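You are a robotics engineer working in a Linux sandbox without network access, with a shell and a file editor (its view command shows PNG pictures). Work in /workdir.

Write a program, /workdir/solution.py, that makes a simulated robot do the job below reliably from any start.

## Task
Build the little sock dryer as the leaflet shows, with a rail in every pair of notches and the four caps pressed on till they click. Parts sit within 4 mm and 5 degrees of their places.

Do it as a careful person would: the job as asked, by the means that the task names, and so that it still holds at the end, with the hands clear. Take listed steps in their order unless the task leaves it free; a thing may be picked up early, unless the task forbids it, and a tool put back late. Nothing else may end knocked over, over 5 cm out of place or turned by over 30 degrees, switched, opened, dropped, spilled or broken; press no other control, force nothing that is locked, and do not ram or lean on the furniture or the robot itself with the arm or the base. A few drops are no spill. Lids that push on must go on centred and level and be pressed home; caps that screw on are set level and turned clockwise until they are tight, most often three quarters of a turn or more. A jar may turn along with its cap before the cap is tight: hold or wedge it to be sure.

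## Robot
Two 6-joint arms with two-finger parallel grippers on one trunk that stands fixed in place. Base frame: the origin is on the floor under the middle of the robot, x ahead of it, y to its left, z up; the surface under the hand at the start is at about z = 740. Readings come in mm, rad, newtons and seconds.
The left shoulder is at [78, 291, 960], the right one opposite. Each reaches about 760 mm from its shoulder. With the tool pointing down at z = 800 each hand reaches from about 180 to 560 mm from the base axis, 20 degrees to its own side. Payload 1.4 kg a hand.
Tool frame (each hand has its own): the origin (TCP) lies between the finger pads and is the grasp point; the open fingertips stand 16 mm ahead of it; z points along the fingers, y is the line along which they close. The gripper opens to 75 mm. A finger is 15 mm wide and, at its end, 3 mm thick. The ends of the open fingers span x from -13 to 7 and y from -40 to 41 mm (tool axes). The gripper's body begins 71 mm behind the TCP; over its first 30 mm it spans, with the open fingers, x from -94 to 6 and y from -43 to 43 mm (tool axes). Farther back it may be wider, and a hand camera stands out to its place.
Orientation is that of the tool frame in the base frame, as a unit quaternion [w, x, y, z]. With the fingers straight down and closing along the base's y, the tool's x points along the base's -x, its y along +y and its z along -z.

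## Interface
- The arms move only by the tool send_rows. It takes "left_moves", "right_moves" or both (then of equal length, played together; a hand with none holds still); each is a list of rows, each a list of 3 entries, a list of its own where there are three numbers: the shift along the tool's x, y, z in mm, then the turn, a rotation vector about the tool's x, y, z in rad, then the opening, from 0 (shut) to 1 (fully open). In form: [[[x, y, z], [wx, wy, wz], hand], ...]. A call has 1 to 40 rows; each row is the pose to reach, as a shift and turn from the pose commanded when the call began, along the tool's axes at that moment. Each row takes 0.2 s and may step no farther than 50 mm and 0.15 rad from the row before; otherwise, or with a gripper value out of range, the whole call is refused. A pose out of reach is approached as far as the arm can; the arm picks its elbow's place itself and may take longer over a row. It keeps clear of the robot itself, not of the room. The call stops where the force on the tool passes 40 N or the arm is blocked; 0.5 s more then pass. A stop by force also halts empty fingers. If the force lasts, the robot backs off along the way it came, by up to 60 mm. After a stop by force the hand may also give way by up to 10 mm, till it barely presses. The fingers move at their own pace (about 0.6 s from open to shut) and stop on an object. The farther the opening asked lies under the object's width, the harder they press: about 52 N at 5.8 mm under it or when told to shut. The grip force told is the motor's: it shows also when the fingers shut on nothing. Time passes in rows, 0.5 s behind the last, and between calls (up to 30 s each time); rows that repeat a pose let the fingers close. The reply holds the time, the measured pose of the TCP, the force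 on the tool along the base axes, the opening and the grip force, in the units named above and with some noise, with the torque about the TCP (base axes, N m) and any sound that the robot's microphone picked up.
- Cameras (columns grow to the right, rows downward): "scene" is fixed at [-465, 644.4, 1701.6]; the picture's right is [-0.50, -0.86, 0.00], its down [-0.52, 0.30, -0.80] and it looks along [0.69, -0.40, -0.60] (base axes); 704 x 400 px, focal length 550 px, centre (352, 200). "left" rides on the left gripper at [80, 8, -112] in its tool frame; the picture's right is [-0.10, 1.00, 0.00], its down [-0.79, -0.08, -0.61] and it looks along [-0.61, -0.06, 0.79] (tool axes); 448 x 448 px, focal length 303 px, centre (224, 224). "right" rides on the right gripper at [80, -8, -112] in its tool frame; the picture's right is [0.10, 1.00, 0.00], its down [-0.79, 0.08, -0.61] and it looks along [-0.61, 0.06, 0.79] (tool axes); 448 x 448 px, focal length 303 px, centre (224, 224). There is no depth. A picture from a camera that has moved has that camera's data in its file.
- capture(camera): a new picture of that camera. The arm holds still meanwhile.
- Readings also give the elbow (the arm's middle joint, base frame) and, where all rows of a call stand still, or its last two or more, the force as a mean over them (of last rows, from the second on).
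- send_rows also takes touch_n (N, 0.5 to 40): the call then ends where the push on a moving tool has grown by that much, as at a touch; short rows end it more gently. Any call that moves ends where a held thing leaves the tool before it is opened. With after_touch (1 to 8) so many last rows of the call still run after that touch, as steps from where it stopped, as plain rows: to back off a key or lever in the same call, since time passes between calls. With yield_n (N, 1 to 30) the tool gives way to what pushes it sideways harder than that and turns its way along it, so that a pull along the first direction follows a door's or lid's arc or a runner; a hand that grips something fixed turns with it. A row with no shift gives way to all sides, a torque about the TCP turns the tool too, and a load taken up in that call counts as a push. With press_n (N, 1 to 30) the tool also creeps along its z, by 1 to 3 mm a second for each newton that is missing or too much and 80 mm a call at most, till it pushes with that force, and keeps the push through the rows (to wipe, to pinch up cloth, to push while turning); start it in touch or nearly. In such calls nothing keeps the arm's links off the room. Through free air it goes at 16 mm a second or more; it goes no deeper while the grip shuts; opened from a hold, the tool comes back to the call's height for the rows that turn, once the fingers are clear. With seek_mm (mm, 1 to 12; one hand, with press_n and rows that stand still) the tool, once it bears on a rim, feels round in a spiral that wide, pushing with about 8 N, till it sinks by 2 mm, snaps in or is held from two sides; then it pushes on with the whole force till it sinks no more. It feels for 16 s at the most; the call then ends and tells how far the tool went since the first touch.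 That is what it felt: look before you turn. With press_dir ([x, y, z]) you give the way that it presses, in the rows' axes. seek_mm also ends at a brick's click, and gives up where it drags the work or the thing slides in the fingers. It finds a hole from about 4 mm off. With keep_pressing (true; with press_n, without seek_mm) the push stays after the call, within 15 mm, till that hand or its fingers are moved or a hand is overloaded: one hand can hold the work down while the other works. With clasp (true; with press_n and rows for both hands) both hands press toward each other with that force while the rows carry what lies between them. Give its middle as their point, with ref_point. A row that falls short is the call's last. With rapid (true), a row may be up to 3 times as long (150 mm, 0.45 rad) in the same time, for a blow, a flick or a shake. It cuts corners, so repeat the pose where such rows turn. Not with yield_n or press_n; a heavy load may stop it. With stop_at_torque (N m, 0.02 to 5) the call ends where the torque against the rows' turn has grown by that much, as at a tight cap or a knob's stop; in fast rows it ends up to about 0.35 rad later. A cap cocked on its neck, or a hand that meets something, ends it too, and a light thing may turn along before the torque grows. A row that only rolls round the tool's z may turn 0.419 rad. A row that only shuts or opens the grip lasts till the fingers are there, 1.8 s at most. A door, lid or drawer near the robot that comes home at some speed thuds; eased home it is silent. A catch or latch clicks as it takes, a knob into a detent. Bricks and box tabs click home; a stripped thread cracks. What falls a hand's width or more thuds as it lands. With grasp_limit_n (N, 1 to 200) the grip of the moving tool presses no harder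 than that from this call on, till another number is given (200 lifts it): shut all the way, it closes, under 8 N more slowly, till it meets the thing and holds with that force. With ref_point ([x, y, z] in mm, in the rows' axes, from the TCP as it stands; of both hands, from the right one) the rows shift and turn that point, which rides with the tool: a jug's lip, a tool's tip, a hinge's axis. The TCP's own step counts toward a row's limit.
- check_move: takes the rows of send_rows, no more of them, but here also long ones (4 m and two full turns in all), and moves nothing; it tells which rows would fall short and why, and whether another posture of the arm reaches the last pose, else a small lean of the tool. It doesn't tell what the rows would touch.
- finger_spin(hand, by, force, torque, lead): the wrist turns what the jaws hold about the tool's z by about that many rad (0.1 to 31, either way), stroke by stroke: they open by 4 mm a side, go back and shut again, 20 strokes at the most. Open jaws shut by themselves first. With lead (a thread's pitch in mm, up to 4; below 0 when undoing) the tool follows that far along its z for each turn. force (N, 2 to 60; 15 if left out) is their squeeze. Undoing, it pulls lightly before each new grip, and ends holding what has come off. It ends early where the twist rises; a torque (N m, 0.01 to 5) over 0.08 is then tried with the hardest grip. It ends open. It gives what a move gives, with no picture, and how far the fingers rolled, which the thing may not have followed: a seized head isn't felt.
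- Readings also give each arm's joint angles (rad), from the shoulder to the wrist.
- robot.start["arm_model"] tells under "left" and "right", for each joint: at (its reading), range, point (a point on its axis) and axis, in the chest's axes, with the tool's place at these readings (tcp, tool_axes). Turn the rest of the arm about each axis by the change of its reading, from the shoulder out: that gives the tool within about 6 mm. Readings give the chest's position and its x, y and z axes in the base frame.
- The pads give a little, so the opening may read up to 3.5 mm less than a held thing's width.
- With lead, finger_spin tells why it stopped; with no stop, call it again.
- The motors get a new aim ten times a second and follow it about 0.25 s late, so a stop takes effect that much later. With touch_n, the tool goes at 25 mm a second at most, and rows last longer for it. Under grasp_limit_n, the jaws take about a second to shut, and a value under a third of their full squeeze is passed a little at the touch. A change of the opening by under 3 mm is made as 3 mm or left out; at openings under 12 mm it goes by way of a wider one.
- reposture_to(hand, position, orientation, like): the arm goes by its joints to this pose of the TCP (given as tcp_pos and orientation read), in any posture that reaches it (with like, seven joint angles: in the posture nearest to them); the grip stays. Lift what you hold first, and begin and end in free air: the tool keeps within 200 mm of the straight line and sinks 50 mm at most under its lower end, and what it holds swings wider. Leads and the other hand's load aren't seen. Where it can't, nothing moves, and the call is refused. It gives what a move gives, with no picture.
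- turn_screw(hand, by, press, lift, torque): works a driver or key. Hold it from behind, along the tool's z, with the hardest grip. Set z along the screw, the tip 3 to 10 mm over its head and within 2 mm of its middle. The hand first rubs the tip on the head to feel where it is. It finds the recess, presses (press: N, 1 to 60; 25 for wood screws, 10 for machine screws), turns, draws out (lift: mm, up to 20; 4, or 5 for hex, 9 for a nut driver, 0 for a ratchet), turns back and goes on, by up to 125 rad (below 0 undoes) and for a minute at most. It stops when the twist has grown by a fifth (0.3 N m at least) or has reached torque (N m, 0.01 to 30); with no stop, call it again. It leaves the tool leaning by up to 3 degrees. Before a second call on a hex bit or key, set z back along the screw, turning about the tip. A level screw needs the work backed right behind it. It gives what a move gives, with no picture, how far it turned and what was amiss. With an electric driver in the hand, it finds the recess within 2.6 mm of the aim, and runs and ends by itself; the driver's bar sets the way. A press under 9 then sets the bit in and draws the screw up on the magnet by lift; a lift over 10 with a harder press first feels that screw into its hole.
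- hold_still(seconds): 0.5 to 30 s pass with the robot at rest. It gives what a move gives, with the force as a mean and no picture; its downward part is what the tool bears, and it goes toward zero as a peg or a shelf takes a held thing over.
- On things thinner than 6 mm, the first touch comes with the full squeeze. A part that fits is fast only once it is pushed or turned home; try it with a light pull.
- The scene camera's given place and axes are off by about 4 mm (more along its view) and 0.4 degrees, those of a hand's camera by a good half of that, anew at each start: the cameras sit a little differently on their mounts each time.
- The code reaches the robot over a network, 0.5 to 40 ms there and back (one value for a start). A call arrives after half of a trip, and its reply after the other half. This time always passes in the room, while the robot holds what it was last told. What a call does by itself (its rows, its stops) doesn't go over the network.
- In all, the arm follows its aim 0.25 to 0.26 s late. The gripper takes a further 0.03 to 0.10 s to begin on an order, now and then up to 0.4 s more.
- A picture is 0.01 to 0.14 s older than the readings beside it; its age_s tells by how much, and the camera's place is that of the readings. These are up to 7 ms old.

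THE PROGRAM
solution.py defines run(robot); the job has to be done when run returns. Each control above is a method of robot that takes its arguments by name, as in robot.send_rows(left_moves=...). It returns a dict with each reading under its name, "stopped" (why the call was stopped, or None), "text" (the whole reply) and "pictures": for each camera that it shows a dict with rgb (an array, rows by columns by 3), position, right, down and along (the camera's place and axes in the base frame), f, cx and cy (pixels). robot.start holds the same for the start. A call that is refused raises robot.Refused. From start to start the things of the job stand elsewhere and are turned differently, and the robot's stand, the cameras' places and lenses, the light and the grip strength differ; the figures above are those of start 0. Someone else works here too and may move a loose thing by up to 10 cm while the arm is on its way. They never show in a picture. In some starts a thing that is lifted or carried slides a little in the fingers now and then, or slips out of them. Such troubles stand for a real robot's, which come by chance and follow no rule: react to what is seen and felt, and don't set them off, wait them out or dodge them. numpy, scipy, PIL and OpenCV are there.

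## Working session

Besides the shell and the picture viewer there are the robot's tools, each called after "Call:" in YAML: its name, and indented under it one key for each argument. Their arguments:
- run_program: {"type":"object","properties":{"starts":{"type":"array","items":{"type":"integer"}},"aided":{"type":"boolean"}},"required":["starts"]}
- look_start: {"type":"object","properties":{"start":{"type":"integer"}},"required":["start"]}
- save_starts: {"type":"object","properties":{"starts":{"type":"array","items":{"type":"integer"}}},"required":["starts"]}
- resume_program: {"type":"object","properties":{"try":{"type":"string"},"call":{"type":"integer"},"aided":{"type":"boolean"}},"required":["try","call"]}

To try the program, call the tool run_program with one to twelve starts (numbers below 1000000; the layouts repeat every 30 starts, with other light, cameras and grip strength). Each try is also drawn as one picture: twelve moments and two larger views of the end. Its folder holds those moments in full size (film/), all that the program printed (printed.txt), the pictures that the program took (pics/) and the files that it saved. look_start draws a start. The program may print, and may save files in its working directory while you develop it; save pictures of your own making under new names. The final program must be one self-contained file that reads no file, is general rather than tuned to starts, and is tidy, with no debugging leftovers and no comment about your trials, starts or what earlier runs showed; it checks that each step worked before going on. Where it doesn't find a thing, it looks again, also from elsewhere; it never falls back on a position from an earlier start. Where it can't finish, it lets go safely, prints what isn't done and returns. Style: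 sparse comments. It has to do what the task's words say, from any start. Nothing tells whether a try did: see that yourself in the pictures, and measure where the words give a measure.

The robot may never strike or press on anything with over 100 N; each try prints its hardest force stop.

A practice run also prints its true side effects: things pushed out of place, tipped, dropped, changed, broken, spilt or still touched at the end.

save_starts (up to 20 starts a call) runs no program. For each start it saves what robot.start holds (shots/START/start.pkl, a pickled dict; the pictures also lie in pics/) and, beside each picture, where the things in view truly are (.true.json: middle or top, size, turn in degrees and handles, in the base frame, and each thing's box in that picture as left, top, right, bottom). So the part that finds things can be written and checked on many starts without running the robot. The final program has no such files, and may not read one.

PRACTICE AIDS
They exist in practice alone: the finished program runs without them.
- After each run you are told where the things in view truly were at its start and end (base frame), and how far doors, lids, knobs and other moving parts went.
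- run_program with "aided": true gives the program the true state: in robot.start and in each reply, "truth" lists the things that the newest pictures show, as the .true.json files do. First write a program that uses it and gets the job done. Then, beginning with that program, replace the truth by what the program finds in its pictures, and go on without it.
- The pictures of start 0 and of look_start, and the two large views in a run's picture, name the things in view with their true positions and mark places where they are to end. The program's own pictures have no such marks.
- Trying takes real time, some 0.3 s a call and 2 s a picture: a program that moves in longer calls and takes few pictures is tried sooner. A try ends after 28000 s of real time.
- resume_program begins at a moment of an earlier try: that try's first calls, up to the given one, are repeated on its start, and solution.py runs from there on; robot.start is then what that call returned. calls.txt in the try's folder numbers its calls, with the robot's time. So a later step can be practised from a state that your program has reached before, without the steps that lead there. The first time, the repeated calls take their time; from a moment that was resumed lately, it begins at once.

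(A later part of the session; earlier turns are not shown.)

View /workdir/v/scenes0.png

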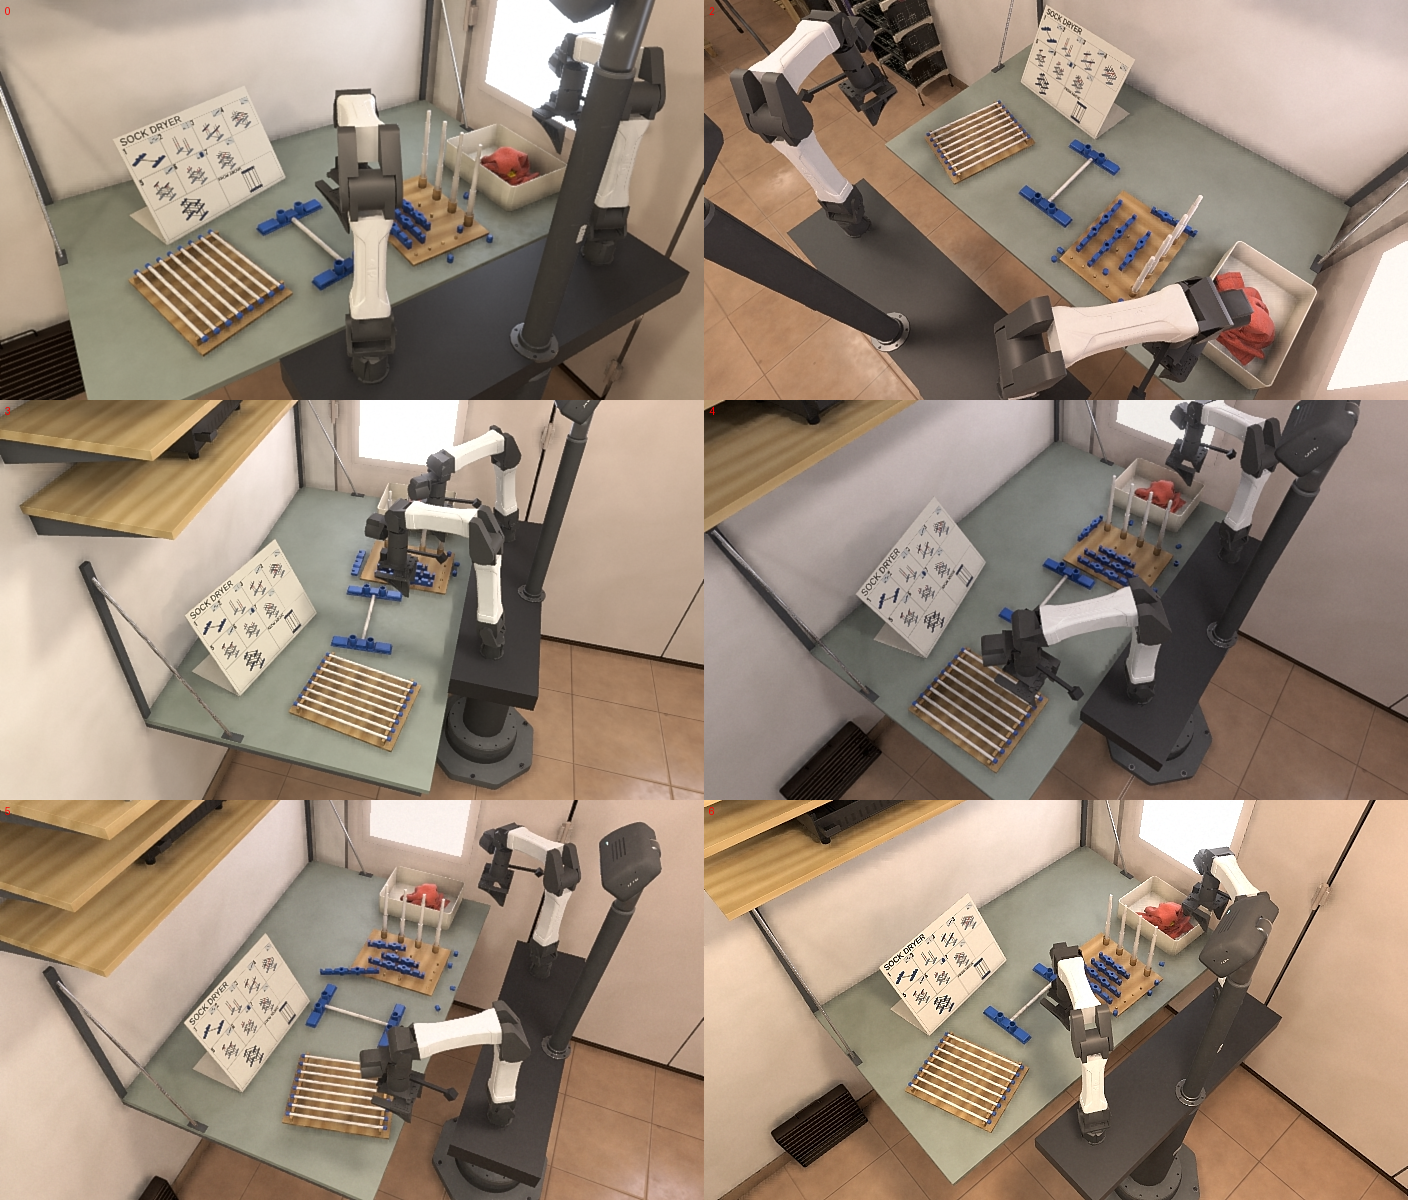

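View /workdir/v/leaf0.png

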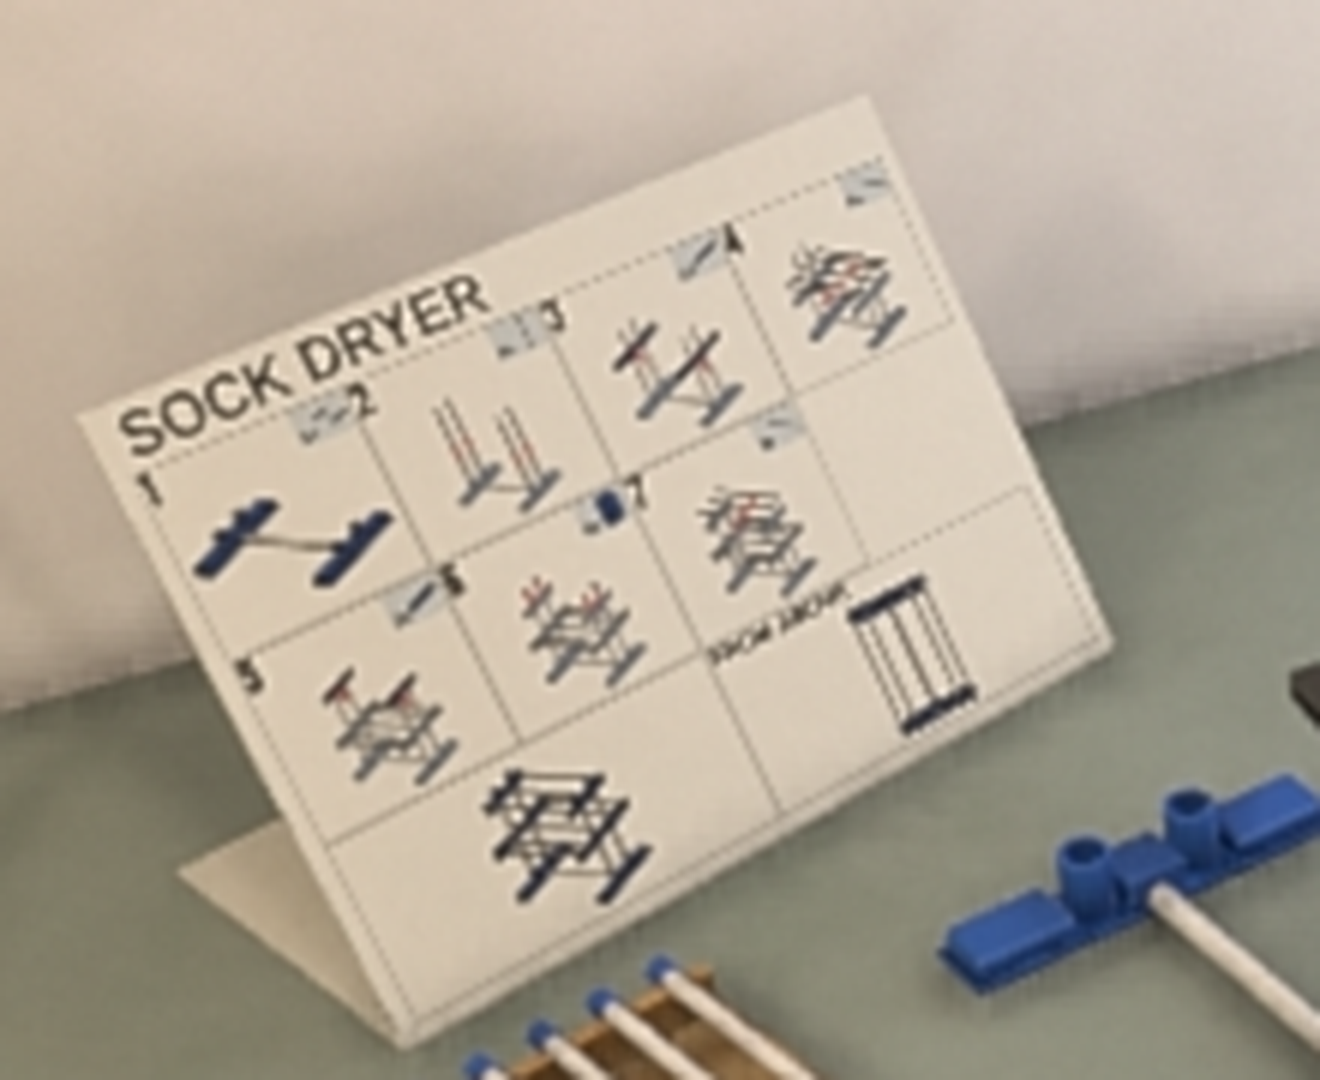

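View /workdir/v/scenes1.png

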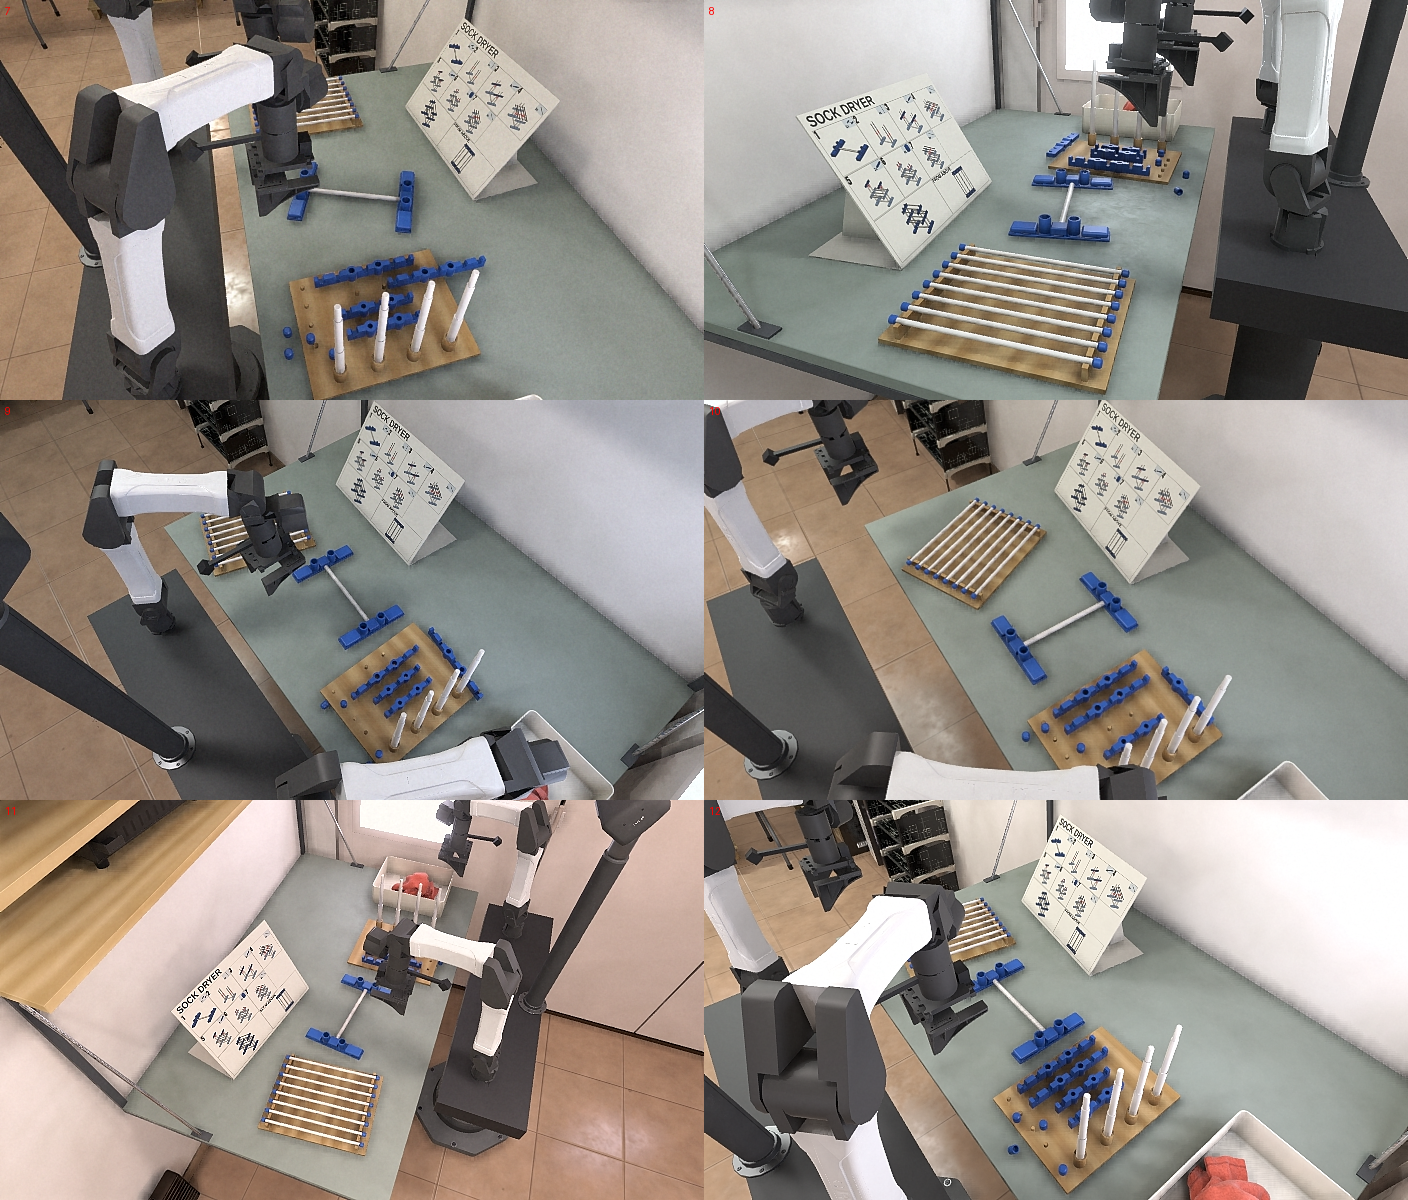

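View /workdir/v/scenes2.png

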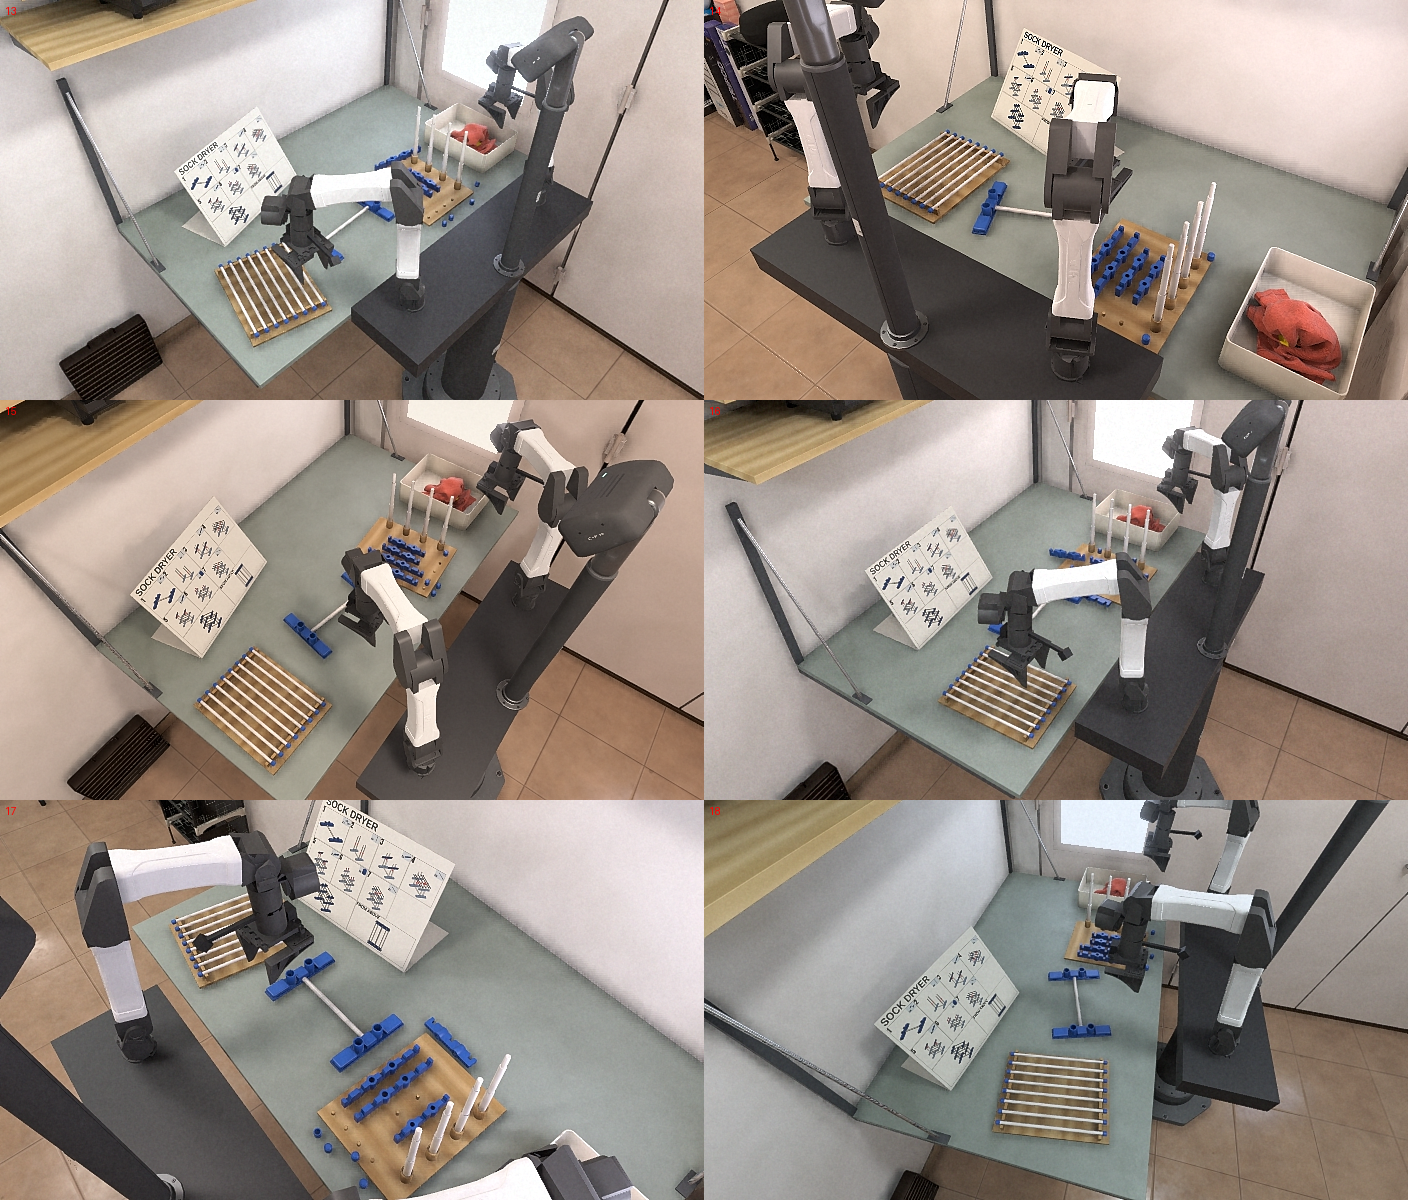

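View /workdir/v/scenes3.png

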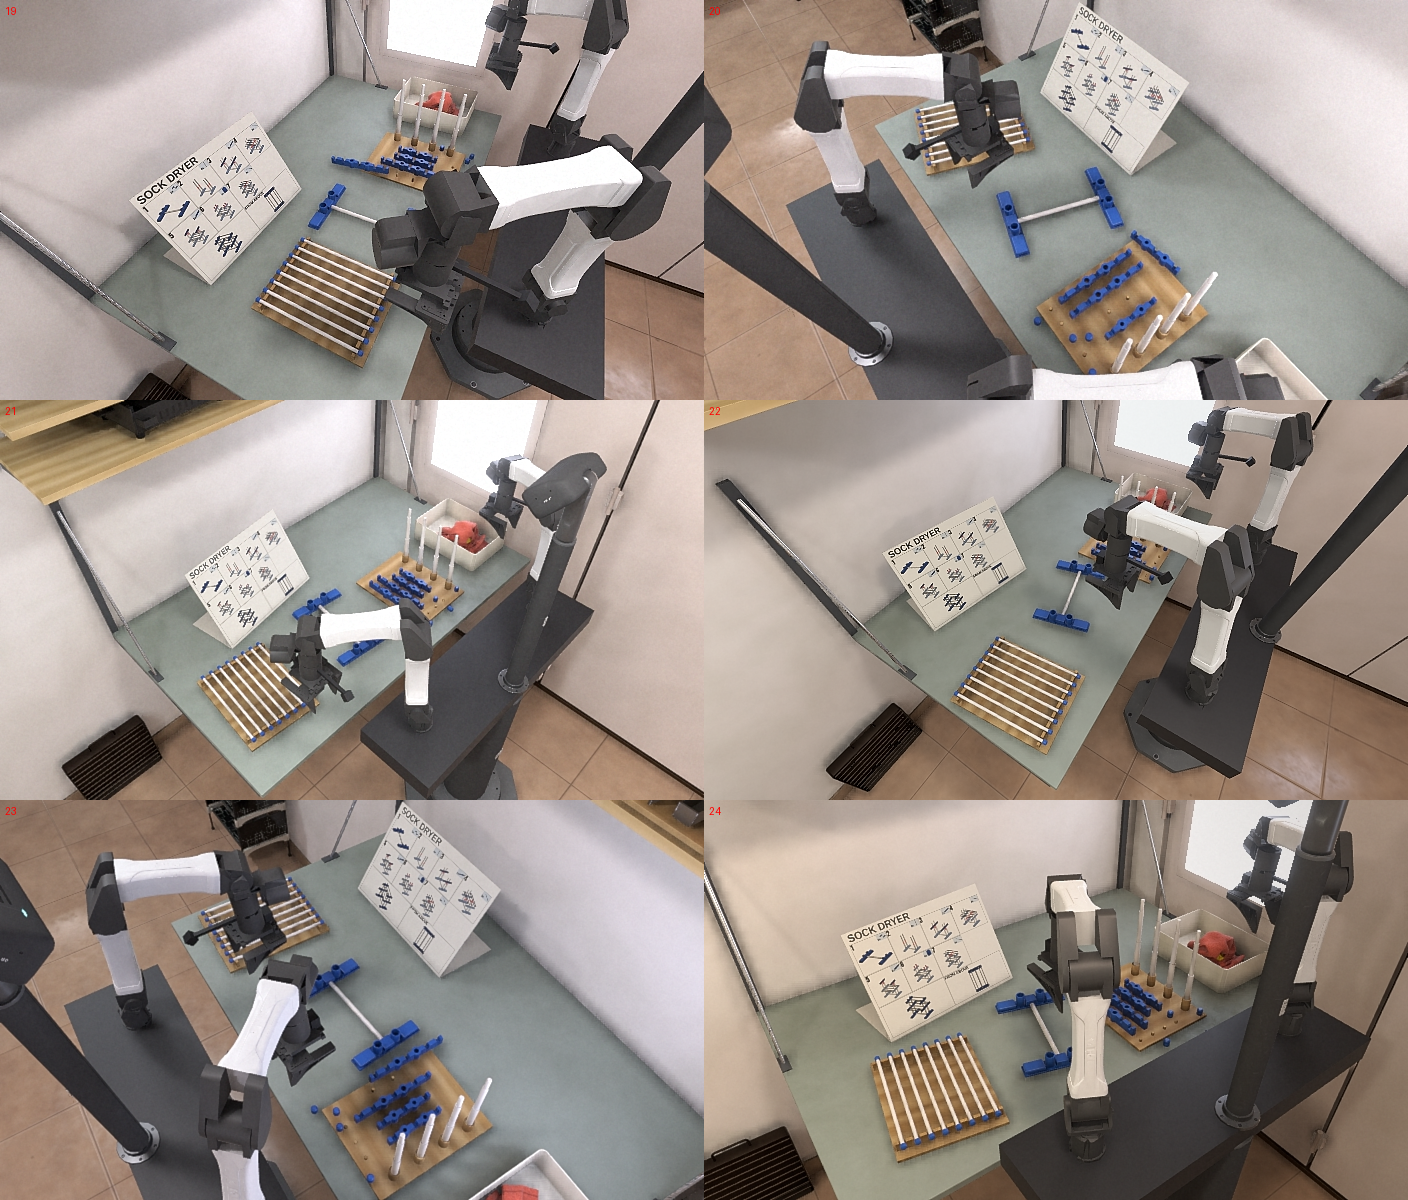

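View /workdir/v/scenes4.png

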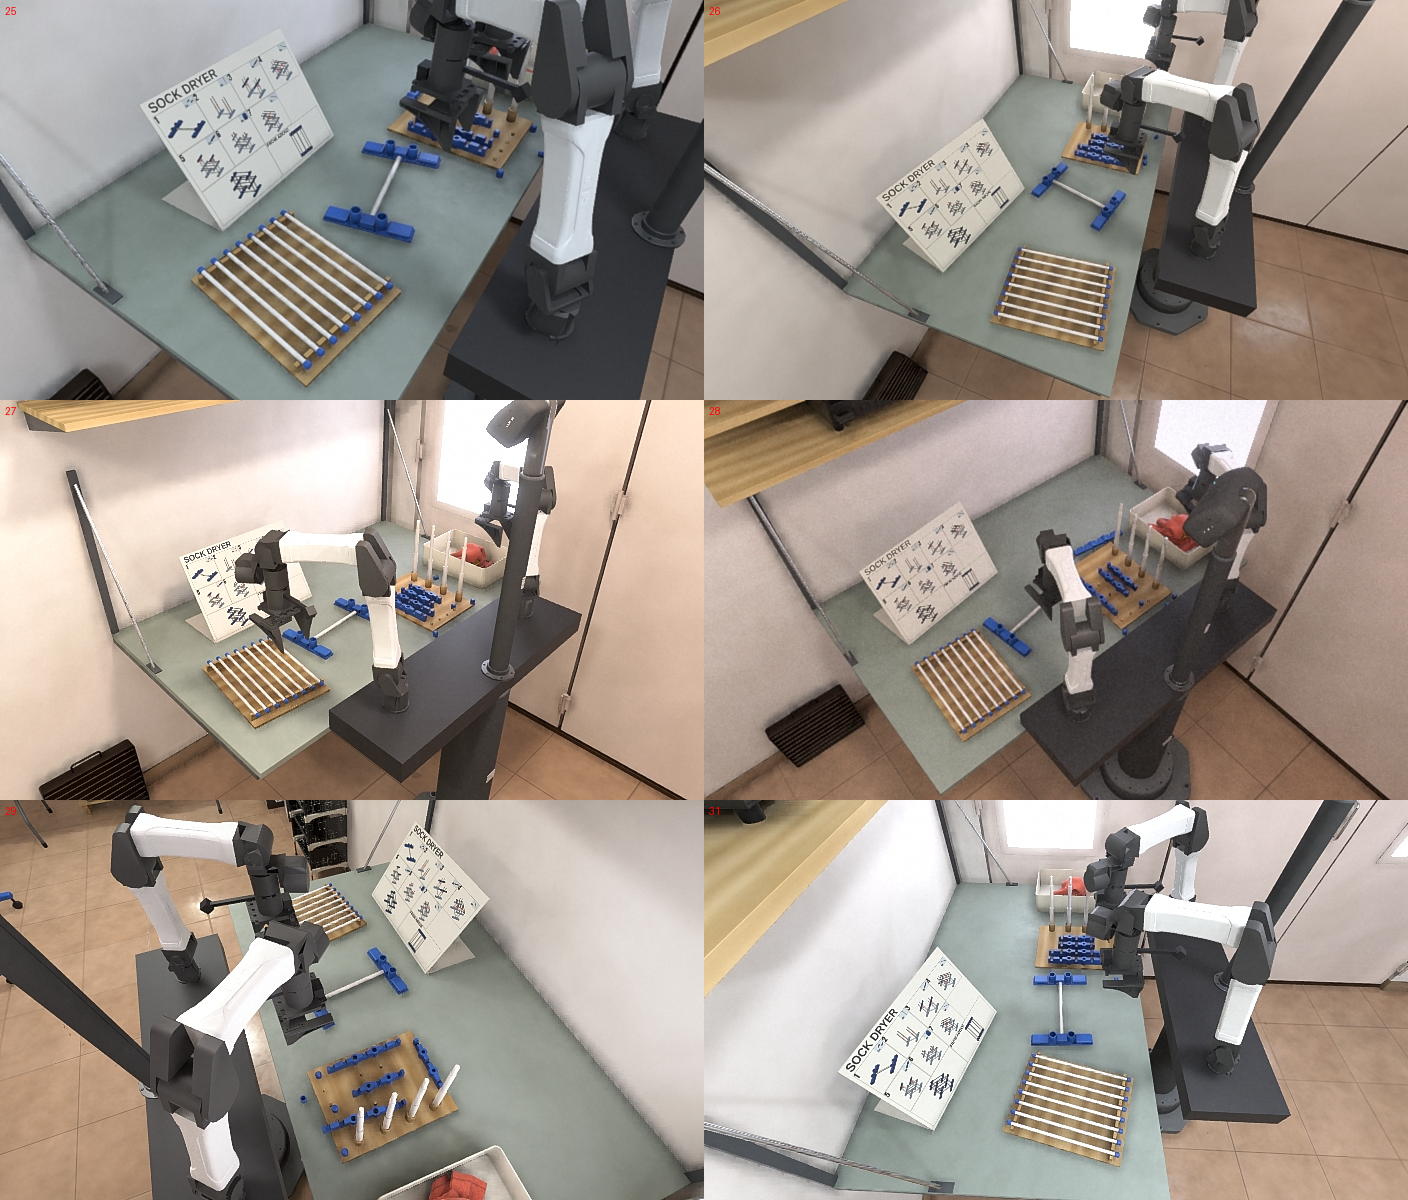

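Call:
look_start:
  start: 2

```text
clock: 0.0
left_tcp_pos: [269.9, 454.4, 1023.8]
left_orientation: [-0.001, -0.004, 1.0, 0.004]
left_contact_force: [1.1, -0.4, -0.2]
left_ft_torque: [0.01, 0.02, 0.01]
left_finger_gap: 75.0
left_grip_force: 0.0
left_joint angles: [-0.543, 0.105, 0.0, 1.541, 1.492, 1.58, -0.536]
left_elbow: [101.0, 324.0, 1223.1]
right_tcp_pos: [258.5, -472.9, 995.4]
right_orientation: [-0.002, 0.005, 1.0, -0.004]
right_contact_force: [-0.2, -0.5, -0.5]
right_ft_torque: [0.0, -0.01, -0.03]
right_finger_gap: 75.0
right_grip_force: 0.0
right_joint angles: [-0.614, 0.098, 0.0, 1.663, 1.379, 1.58, -0.606]
right_elbow: [96.9, -326.0, 1223.1]
chest position: [-0.2, -0.0, 960.2]
chest axes: [[1.0, -0.0004, 0.0], [0.0004, 1.0, 0.0], [0.0, 0.0, 1.0]]
pictures: runs/004_start2/pics/000_scene.png, runs/004_start2/pics/000_right.png, runs/004_start2/pics/000_left.png
```

View /workdir/runs/004_start2/pics/000_scene.png

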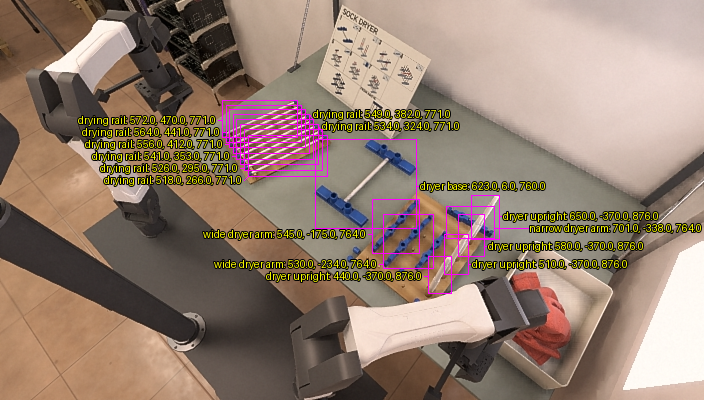

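```bash
cd /workdir; python3 - <<'E'
import pickle
from PIL import Image
def load(s): return pickle.load(open(f'shots/{s}/start.pkl','rb'))
a=Image.fromarray(load(8)['pictures']['scene']['rgb'])
a.crop((80,50,300,280)).resize((1320,1380),Image.LANCZOS).save('v/leaf8.png')
im=Image.new('RGB',(448*4,448*3))
for i,s in enumerate([3,7,8,12,14,23,25,29,31,2,9,19]):
    im.paste(Image.fromarray(load(s)['pictures']['right' if i<9 else 'left']['rgb']),(448*(i%4),448*(i//4)))
im.save('v/hands.png')
E
ls runs runs/*
```

```text
runs:
004_start2

runs/004_start2:
pics
```

View /workdir/v/hands.png

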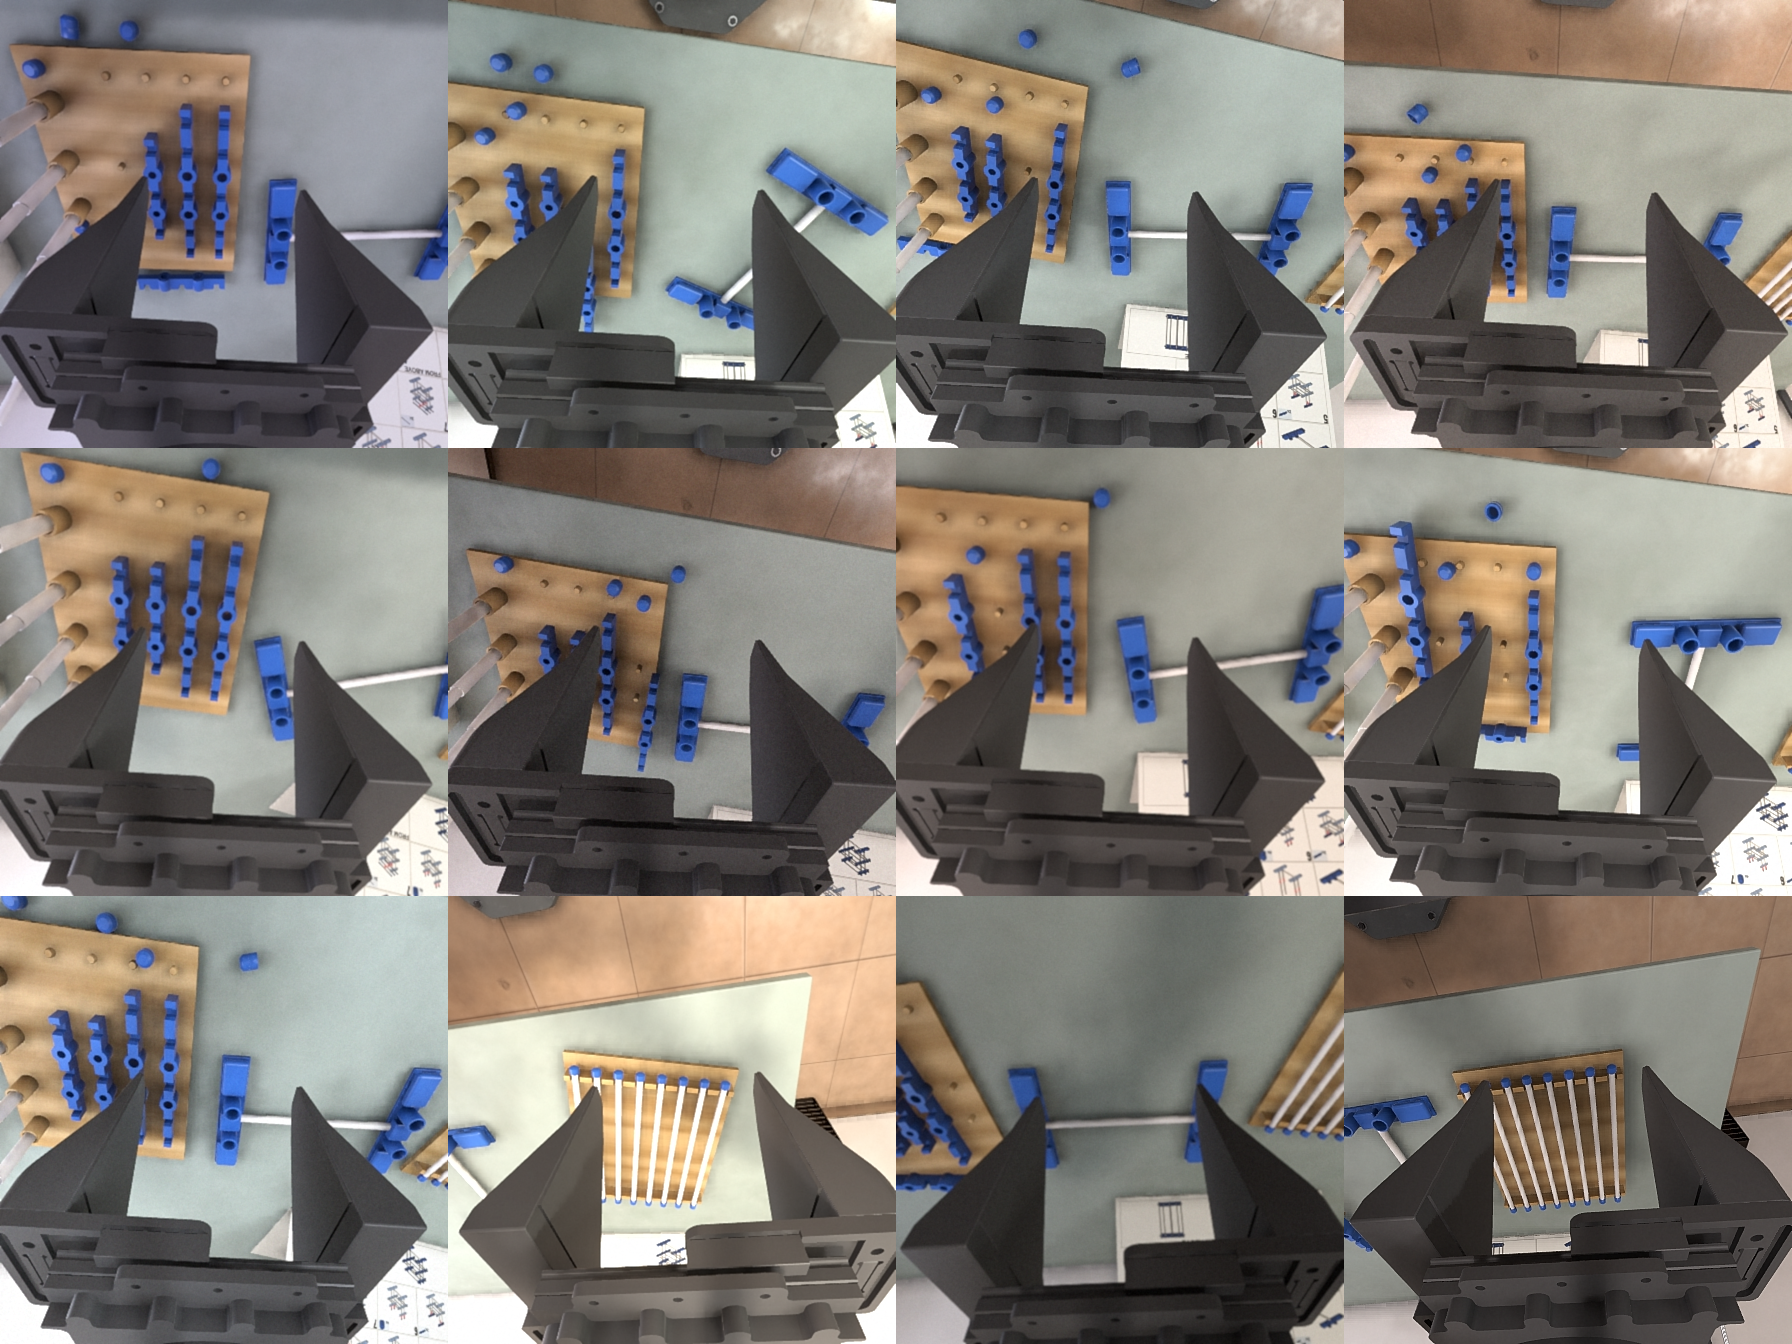

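View /workdir/v/leaf8.png

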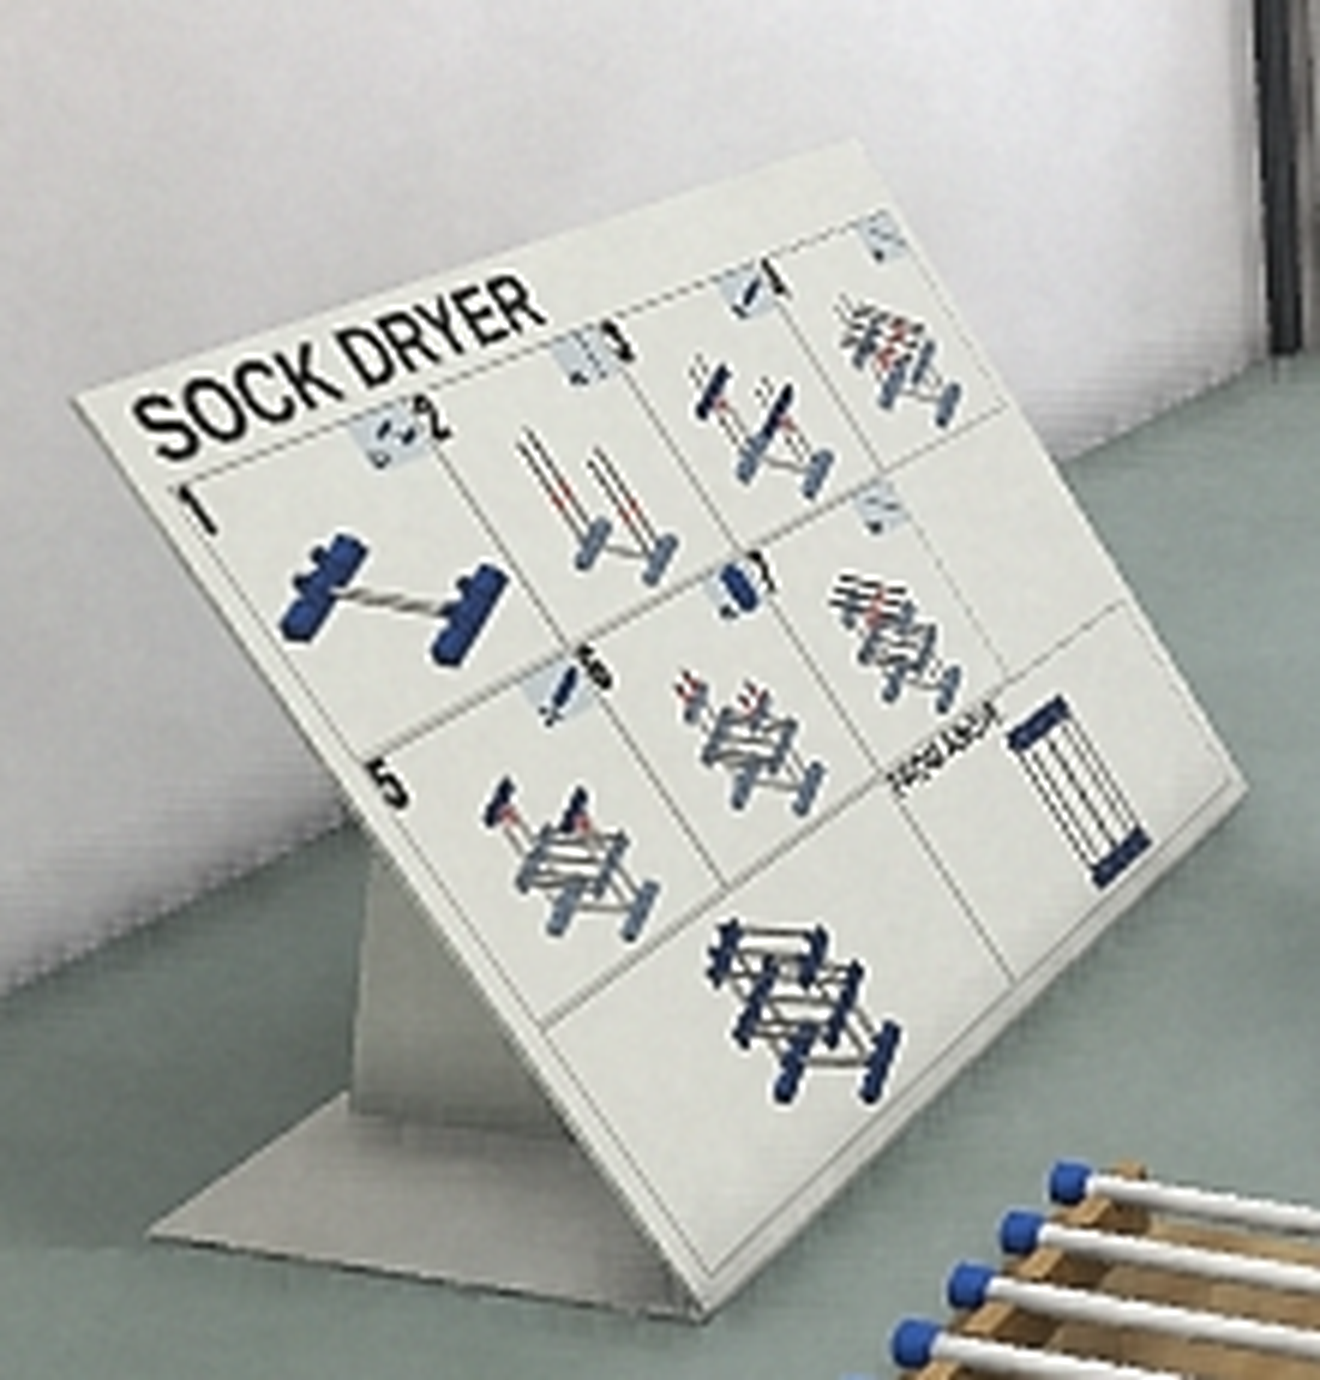

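```bash
cd /workdir; cat > k0.py <<'E'
import pickle, numpy as np
from scipy.spatial.transform import Rotation as Rot
np.set_printoptions(precision=3,suppress=True,linewidth=160)
def load(s): return pickle.load(open(f'shots/{s}/start.pkl','rb'))
def home(m,q):
    P=np.array(m['point']);A=np.array(m['axis']);at=np.array(m['at'])
    R=np.eye(3);t=np.zeros(3);pts=[];axs=[]
    for i in range(7):
        pts.append(R@P[i]+t);axs.append(R@A[i])
        if np.linalg.norm(A[i])<.5: continue
        r=Rot.from_rotvec(A[i]/np.linalg.norm(A[i])*(q[i]-at[i])).as_matrix()
        t=R@(P[i]-r@P[i])+t;R=R@r
    return np.array(pts),np.array(axs),R@np.array(m['tcp'])+t,R@np.array(m['tool_axes']).T
for h in ['left','right']:
    L=[]
    for s in [0]+list(range(2,30)):
        d=load(s)
        p,a,t,R=home(d['arm_model'][h],[0,0,0,np.pi/2,np.pi/2,np.pi/2,0])
        L.append(np.concatenate([p,a,[t],R]))
    L=np.array(L);print(h);print(np.hstack([L.mean(0),L.std(0)]))
for s in [0,2,3,4,5,6]:
    d=load(s)
    for h in ['left','right']:
        w,x,y,z=d[h+'_orientation'];R=Rot.from_quat([x,y,z,w]).as_matrix();p=d['pictures'][h]
        print(s,h,R.T@(p['position']-d[h+'_tcp_pos']),R.T@p['right'],R.T@p['along'],p['f'],p['cx'],p['cy'])
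E
python3 k0.py
```

```text
left
[[ 60.    300.    -40.9     0.      0.      0.   ]
 [ 79.996 299.974  -0.      0.025   0.027   0.   ]
 [ 79.996 299.974  -0.      0.025   0.027   0.   ]
 [ 79.999 299.975 263.999   0.024   0.027   0.03 ]
 [325.002 299.986 324.003   0.03    0.032   0.035]
 [364.502 299.998 249.985   0.034   0.026   0.036]
 [324.999 299.997 214.699   0.034   0.035   0.034]
 [  0.      0.     -1.      0.      0.      0.   ]
 [  0.      1.      0.      0.      0.      0.   ]
 [  0.      0.      0.      0.      0.      0.   ]
 [  0.      1.     -0.      0.      0.      0.   ]
 [  0.      1.     -0.      0.      0.      0.   ]
 [  1.      0.     -0.      0.      0.      0.   ]
 [  0.     -0.      1.      0.      0.      0.   ]
 [281.001 300.012  83.699   0.034   0.039   0.034]
 [ -1.     -0.     -0.      0.      0.      0.   ]
 [ -0.      1.      0.      0.      0.      0.   ]
 [  0.      0.     -1.      0.      0.      0.   ]]
right
[[  60.    -300.     -40.9      0.       0.       0.   ]
 [  80.005 -299.972   -0.       0.03     0.029    0.   ]
 [  80.005 -299.972   -0.       0.03     0.029    0.   ]
 [  80.01  -299.973  264.002    0.029    0.032    0.03 ]
 [ 325.002 -299.967  324.007    0.03     0.037    0.032]
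 [ 364.499 -300.     250.       0.029    0.033    0.036]
 [ 325.    -300.002  214.705    0.035    0.038    0.031]
 [   0.       0.       1.       0.       0.       0.   ]
 [  -0.       1.       0.       0.       0.       0.   ]
 [   0.       0.       0.       0.       0.       0.   ]
 [  -0.       1.      -0.       0.       0.       0.   ]
 [  -0.       1.      -0.       0.       0.       0.   ]
 [  -1.      -0.      -0.       0.       0.       0.   ]
 [   0.       0.      -1.       0.       0.       0.   ]
 [ 281.    -299.991   83.705    0.031    0.034    0.032]
 [  -1.      -0.       0.       0.       0.       0.   ]
 [  -0.       1.       0.       0.       0.       0.   ]
 [   0.       0.      -1.       0.       0.       0.   ]]
0 left [  79.579    8.067 -111.847] [-0.099  0.995  0.001] [-0.61  -0.061  0.79 ] 302.6 224.0 224.0
0 right [  79.605   -7.737 -111.744] [0.097 0.995 0.001] [-0.61   0.059  0.79 ] 302.6 224.0 224.0
2 left [  79.866    8.037 -112.182] [-0.098  0.995 -0.   ] [-0.611 -0.06   0.79 ] 302.6 224.0 224.0
2 right [  79.776   -7.889 -111.425] [0.098 0.995 0.002] [-0.611  0.058  0.79 ] 302.6 224.0 224.0
3 left [  79.534    8.101 -112.363] [-0.097  0.995  0.001] [-0.607 -0.06   0.792] 302.6 224.0 224.0
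3 right [  79.82    -7.761 -111.496] [ 0.097  0.995 -0.   ] [-0.609  0.06   0.791] 302.6 224.0 224.0
4 left [  79.29     8.231 -112.124] [-0.097  0.995  0.001] [-0.609 -0.06   0.791] 302.6 224.0 224.0
4 right [  79.901   -7.704 -111.728] [0.097 0.995 0.   ] [-0.609  0.059  0.791] 302.6 224.0 224.0
5 left [  79.372    7.406 -112.171] [-0.096  0.995  0.   ] [-0.608 -0.059  0.792] 302.6 224.0 224.0
5 right [  79.38    -7.463 -111.643] [0.098 0.995 0.   ] [-0.608  0.059  0.792] 302.6 224.0 224.0
6 left [  79.072    7.899 -112.126] [-0.099  0.995 -0.001] [-0.61 -0.06  0.79] 302.6 224.0 224.0
6 right [  79.771   -7.476 -111.463] [0.096 0.995 0.   ] [-0.609  0.058  0.791] 302.6 224.0 224.0
```

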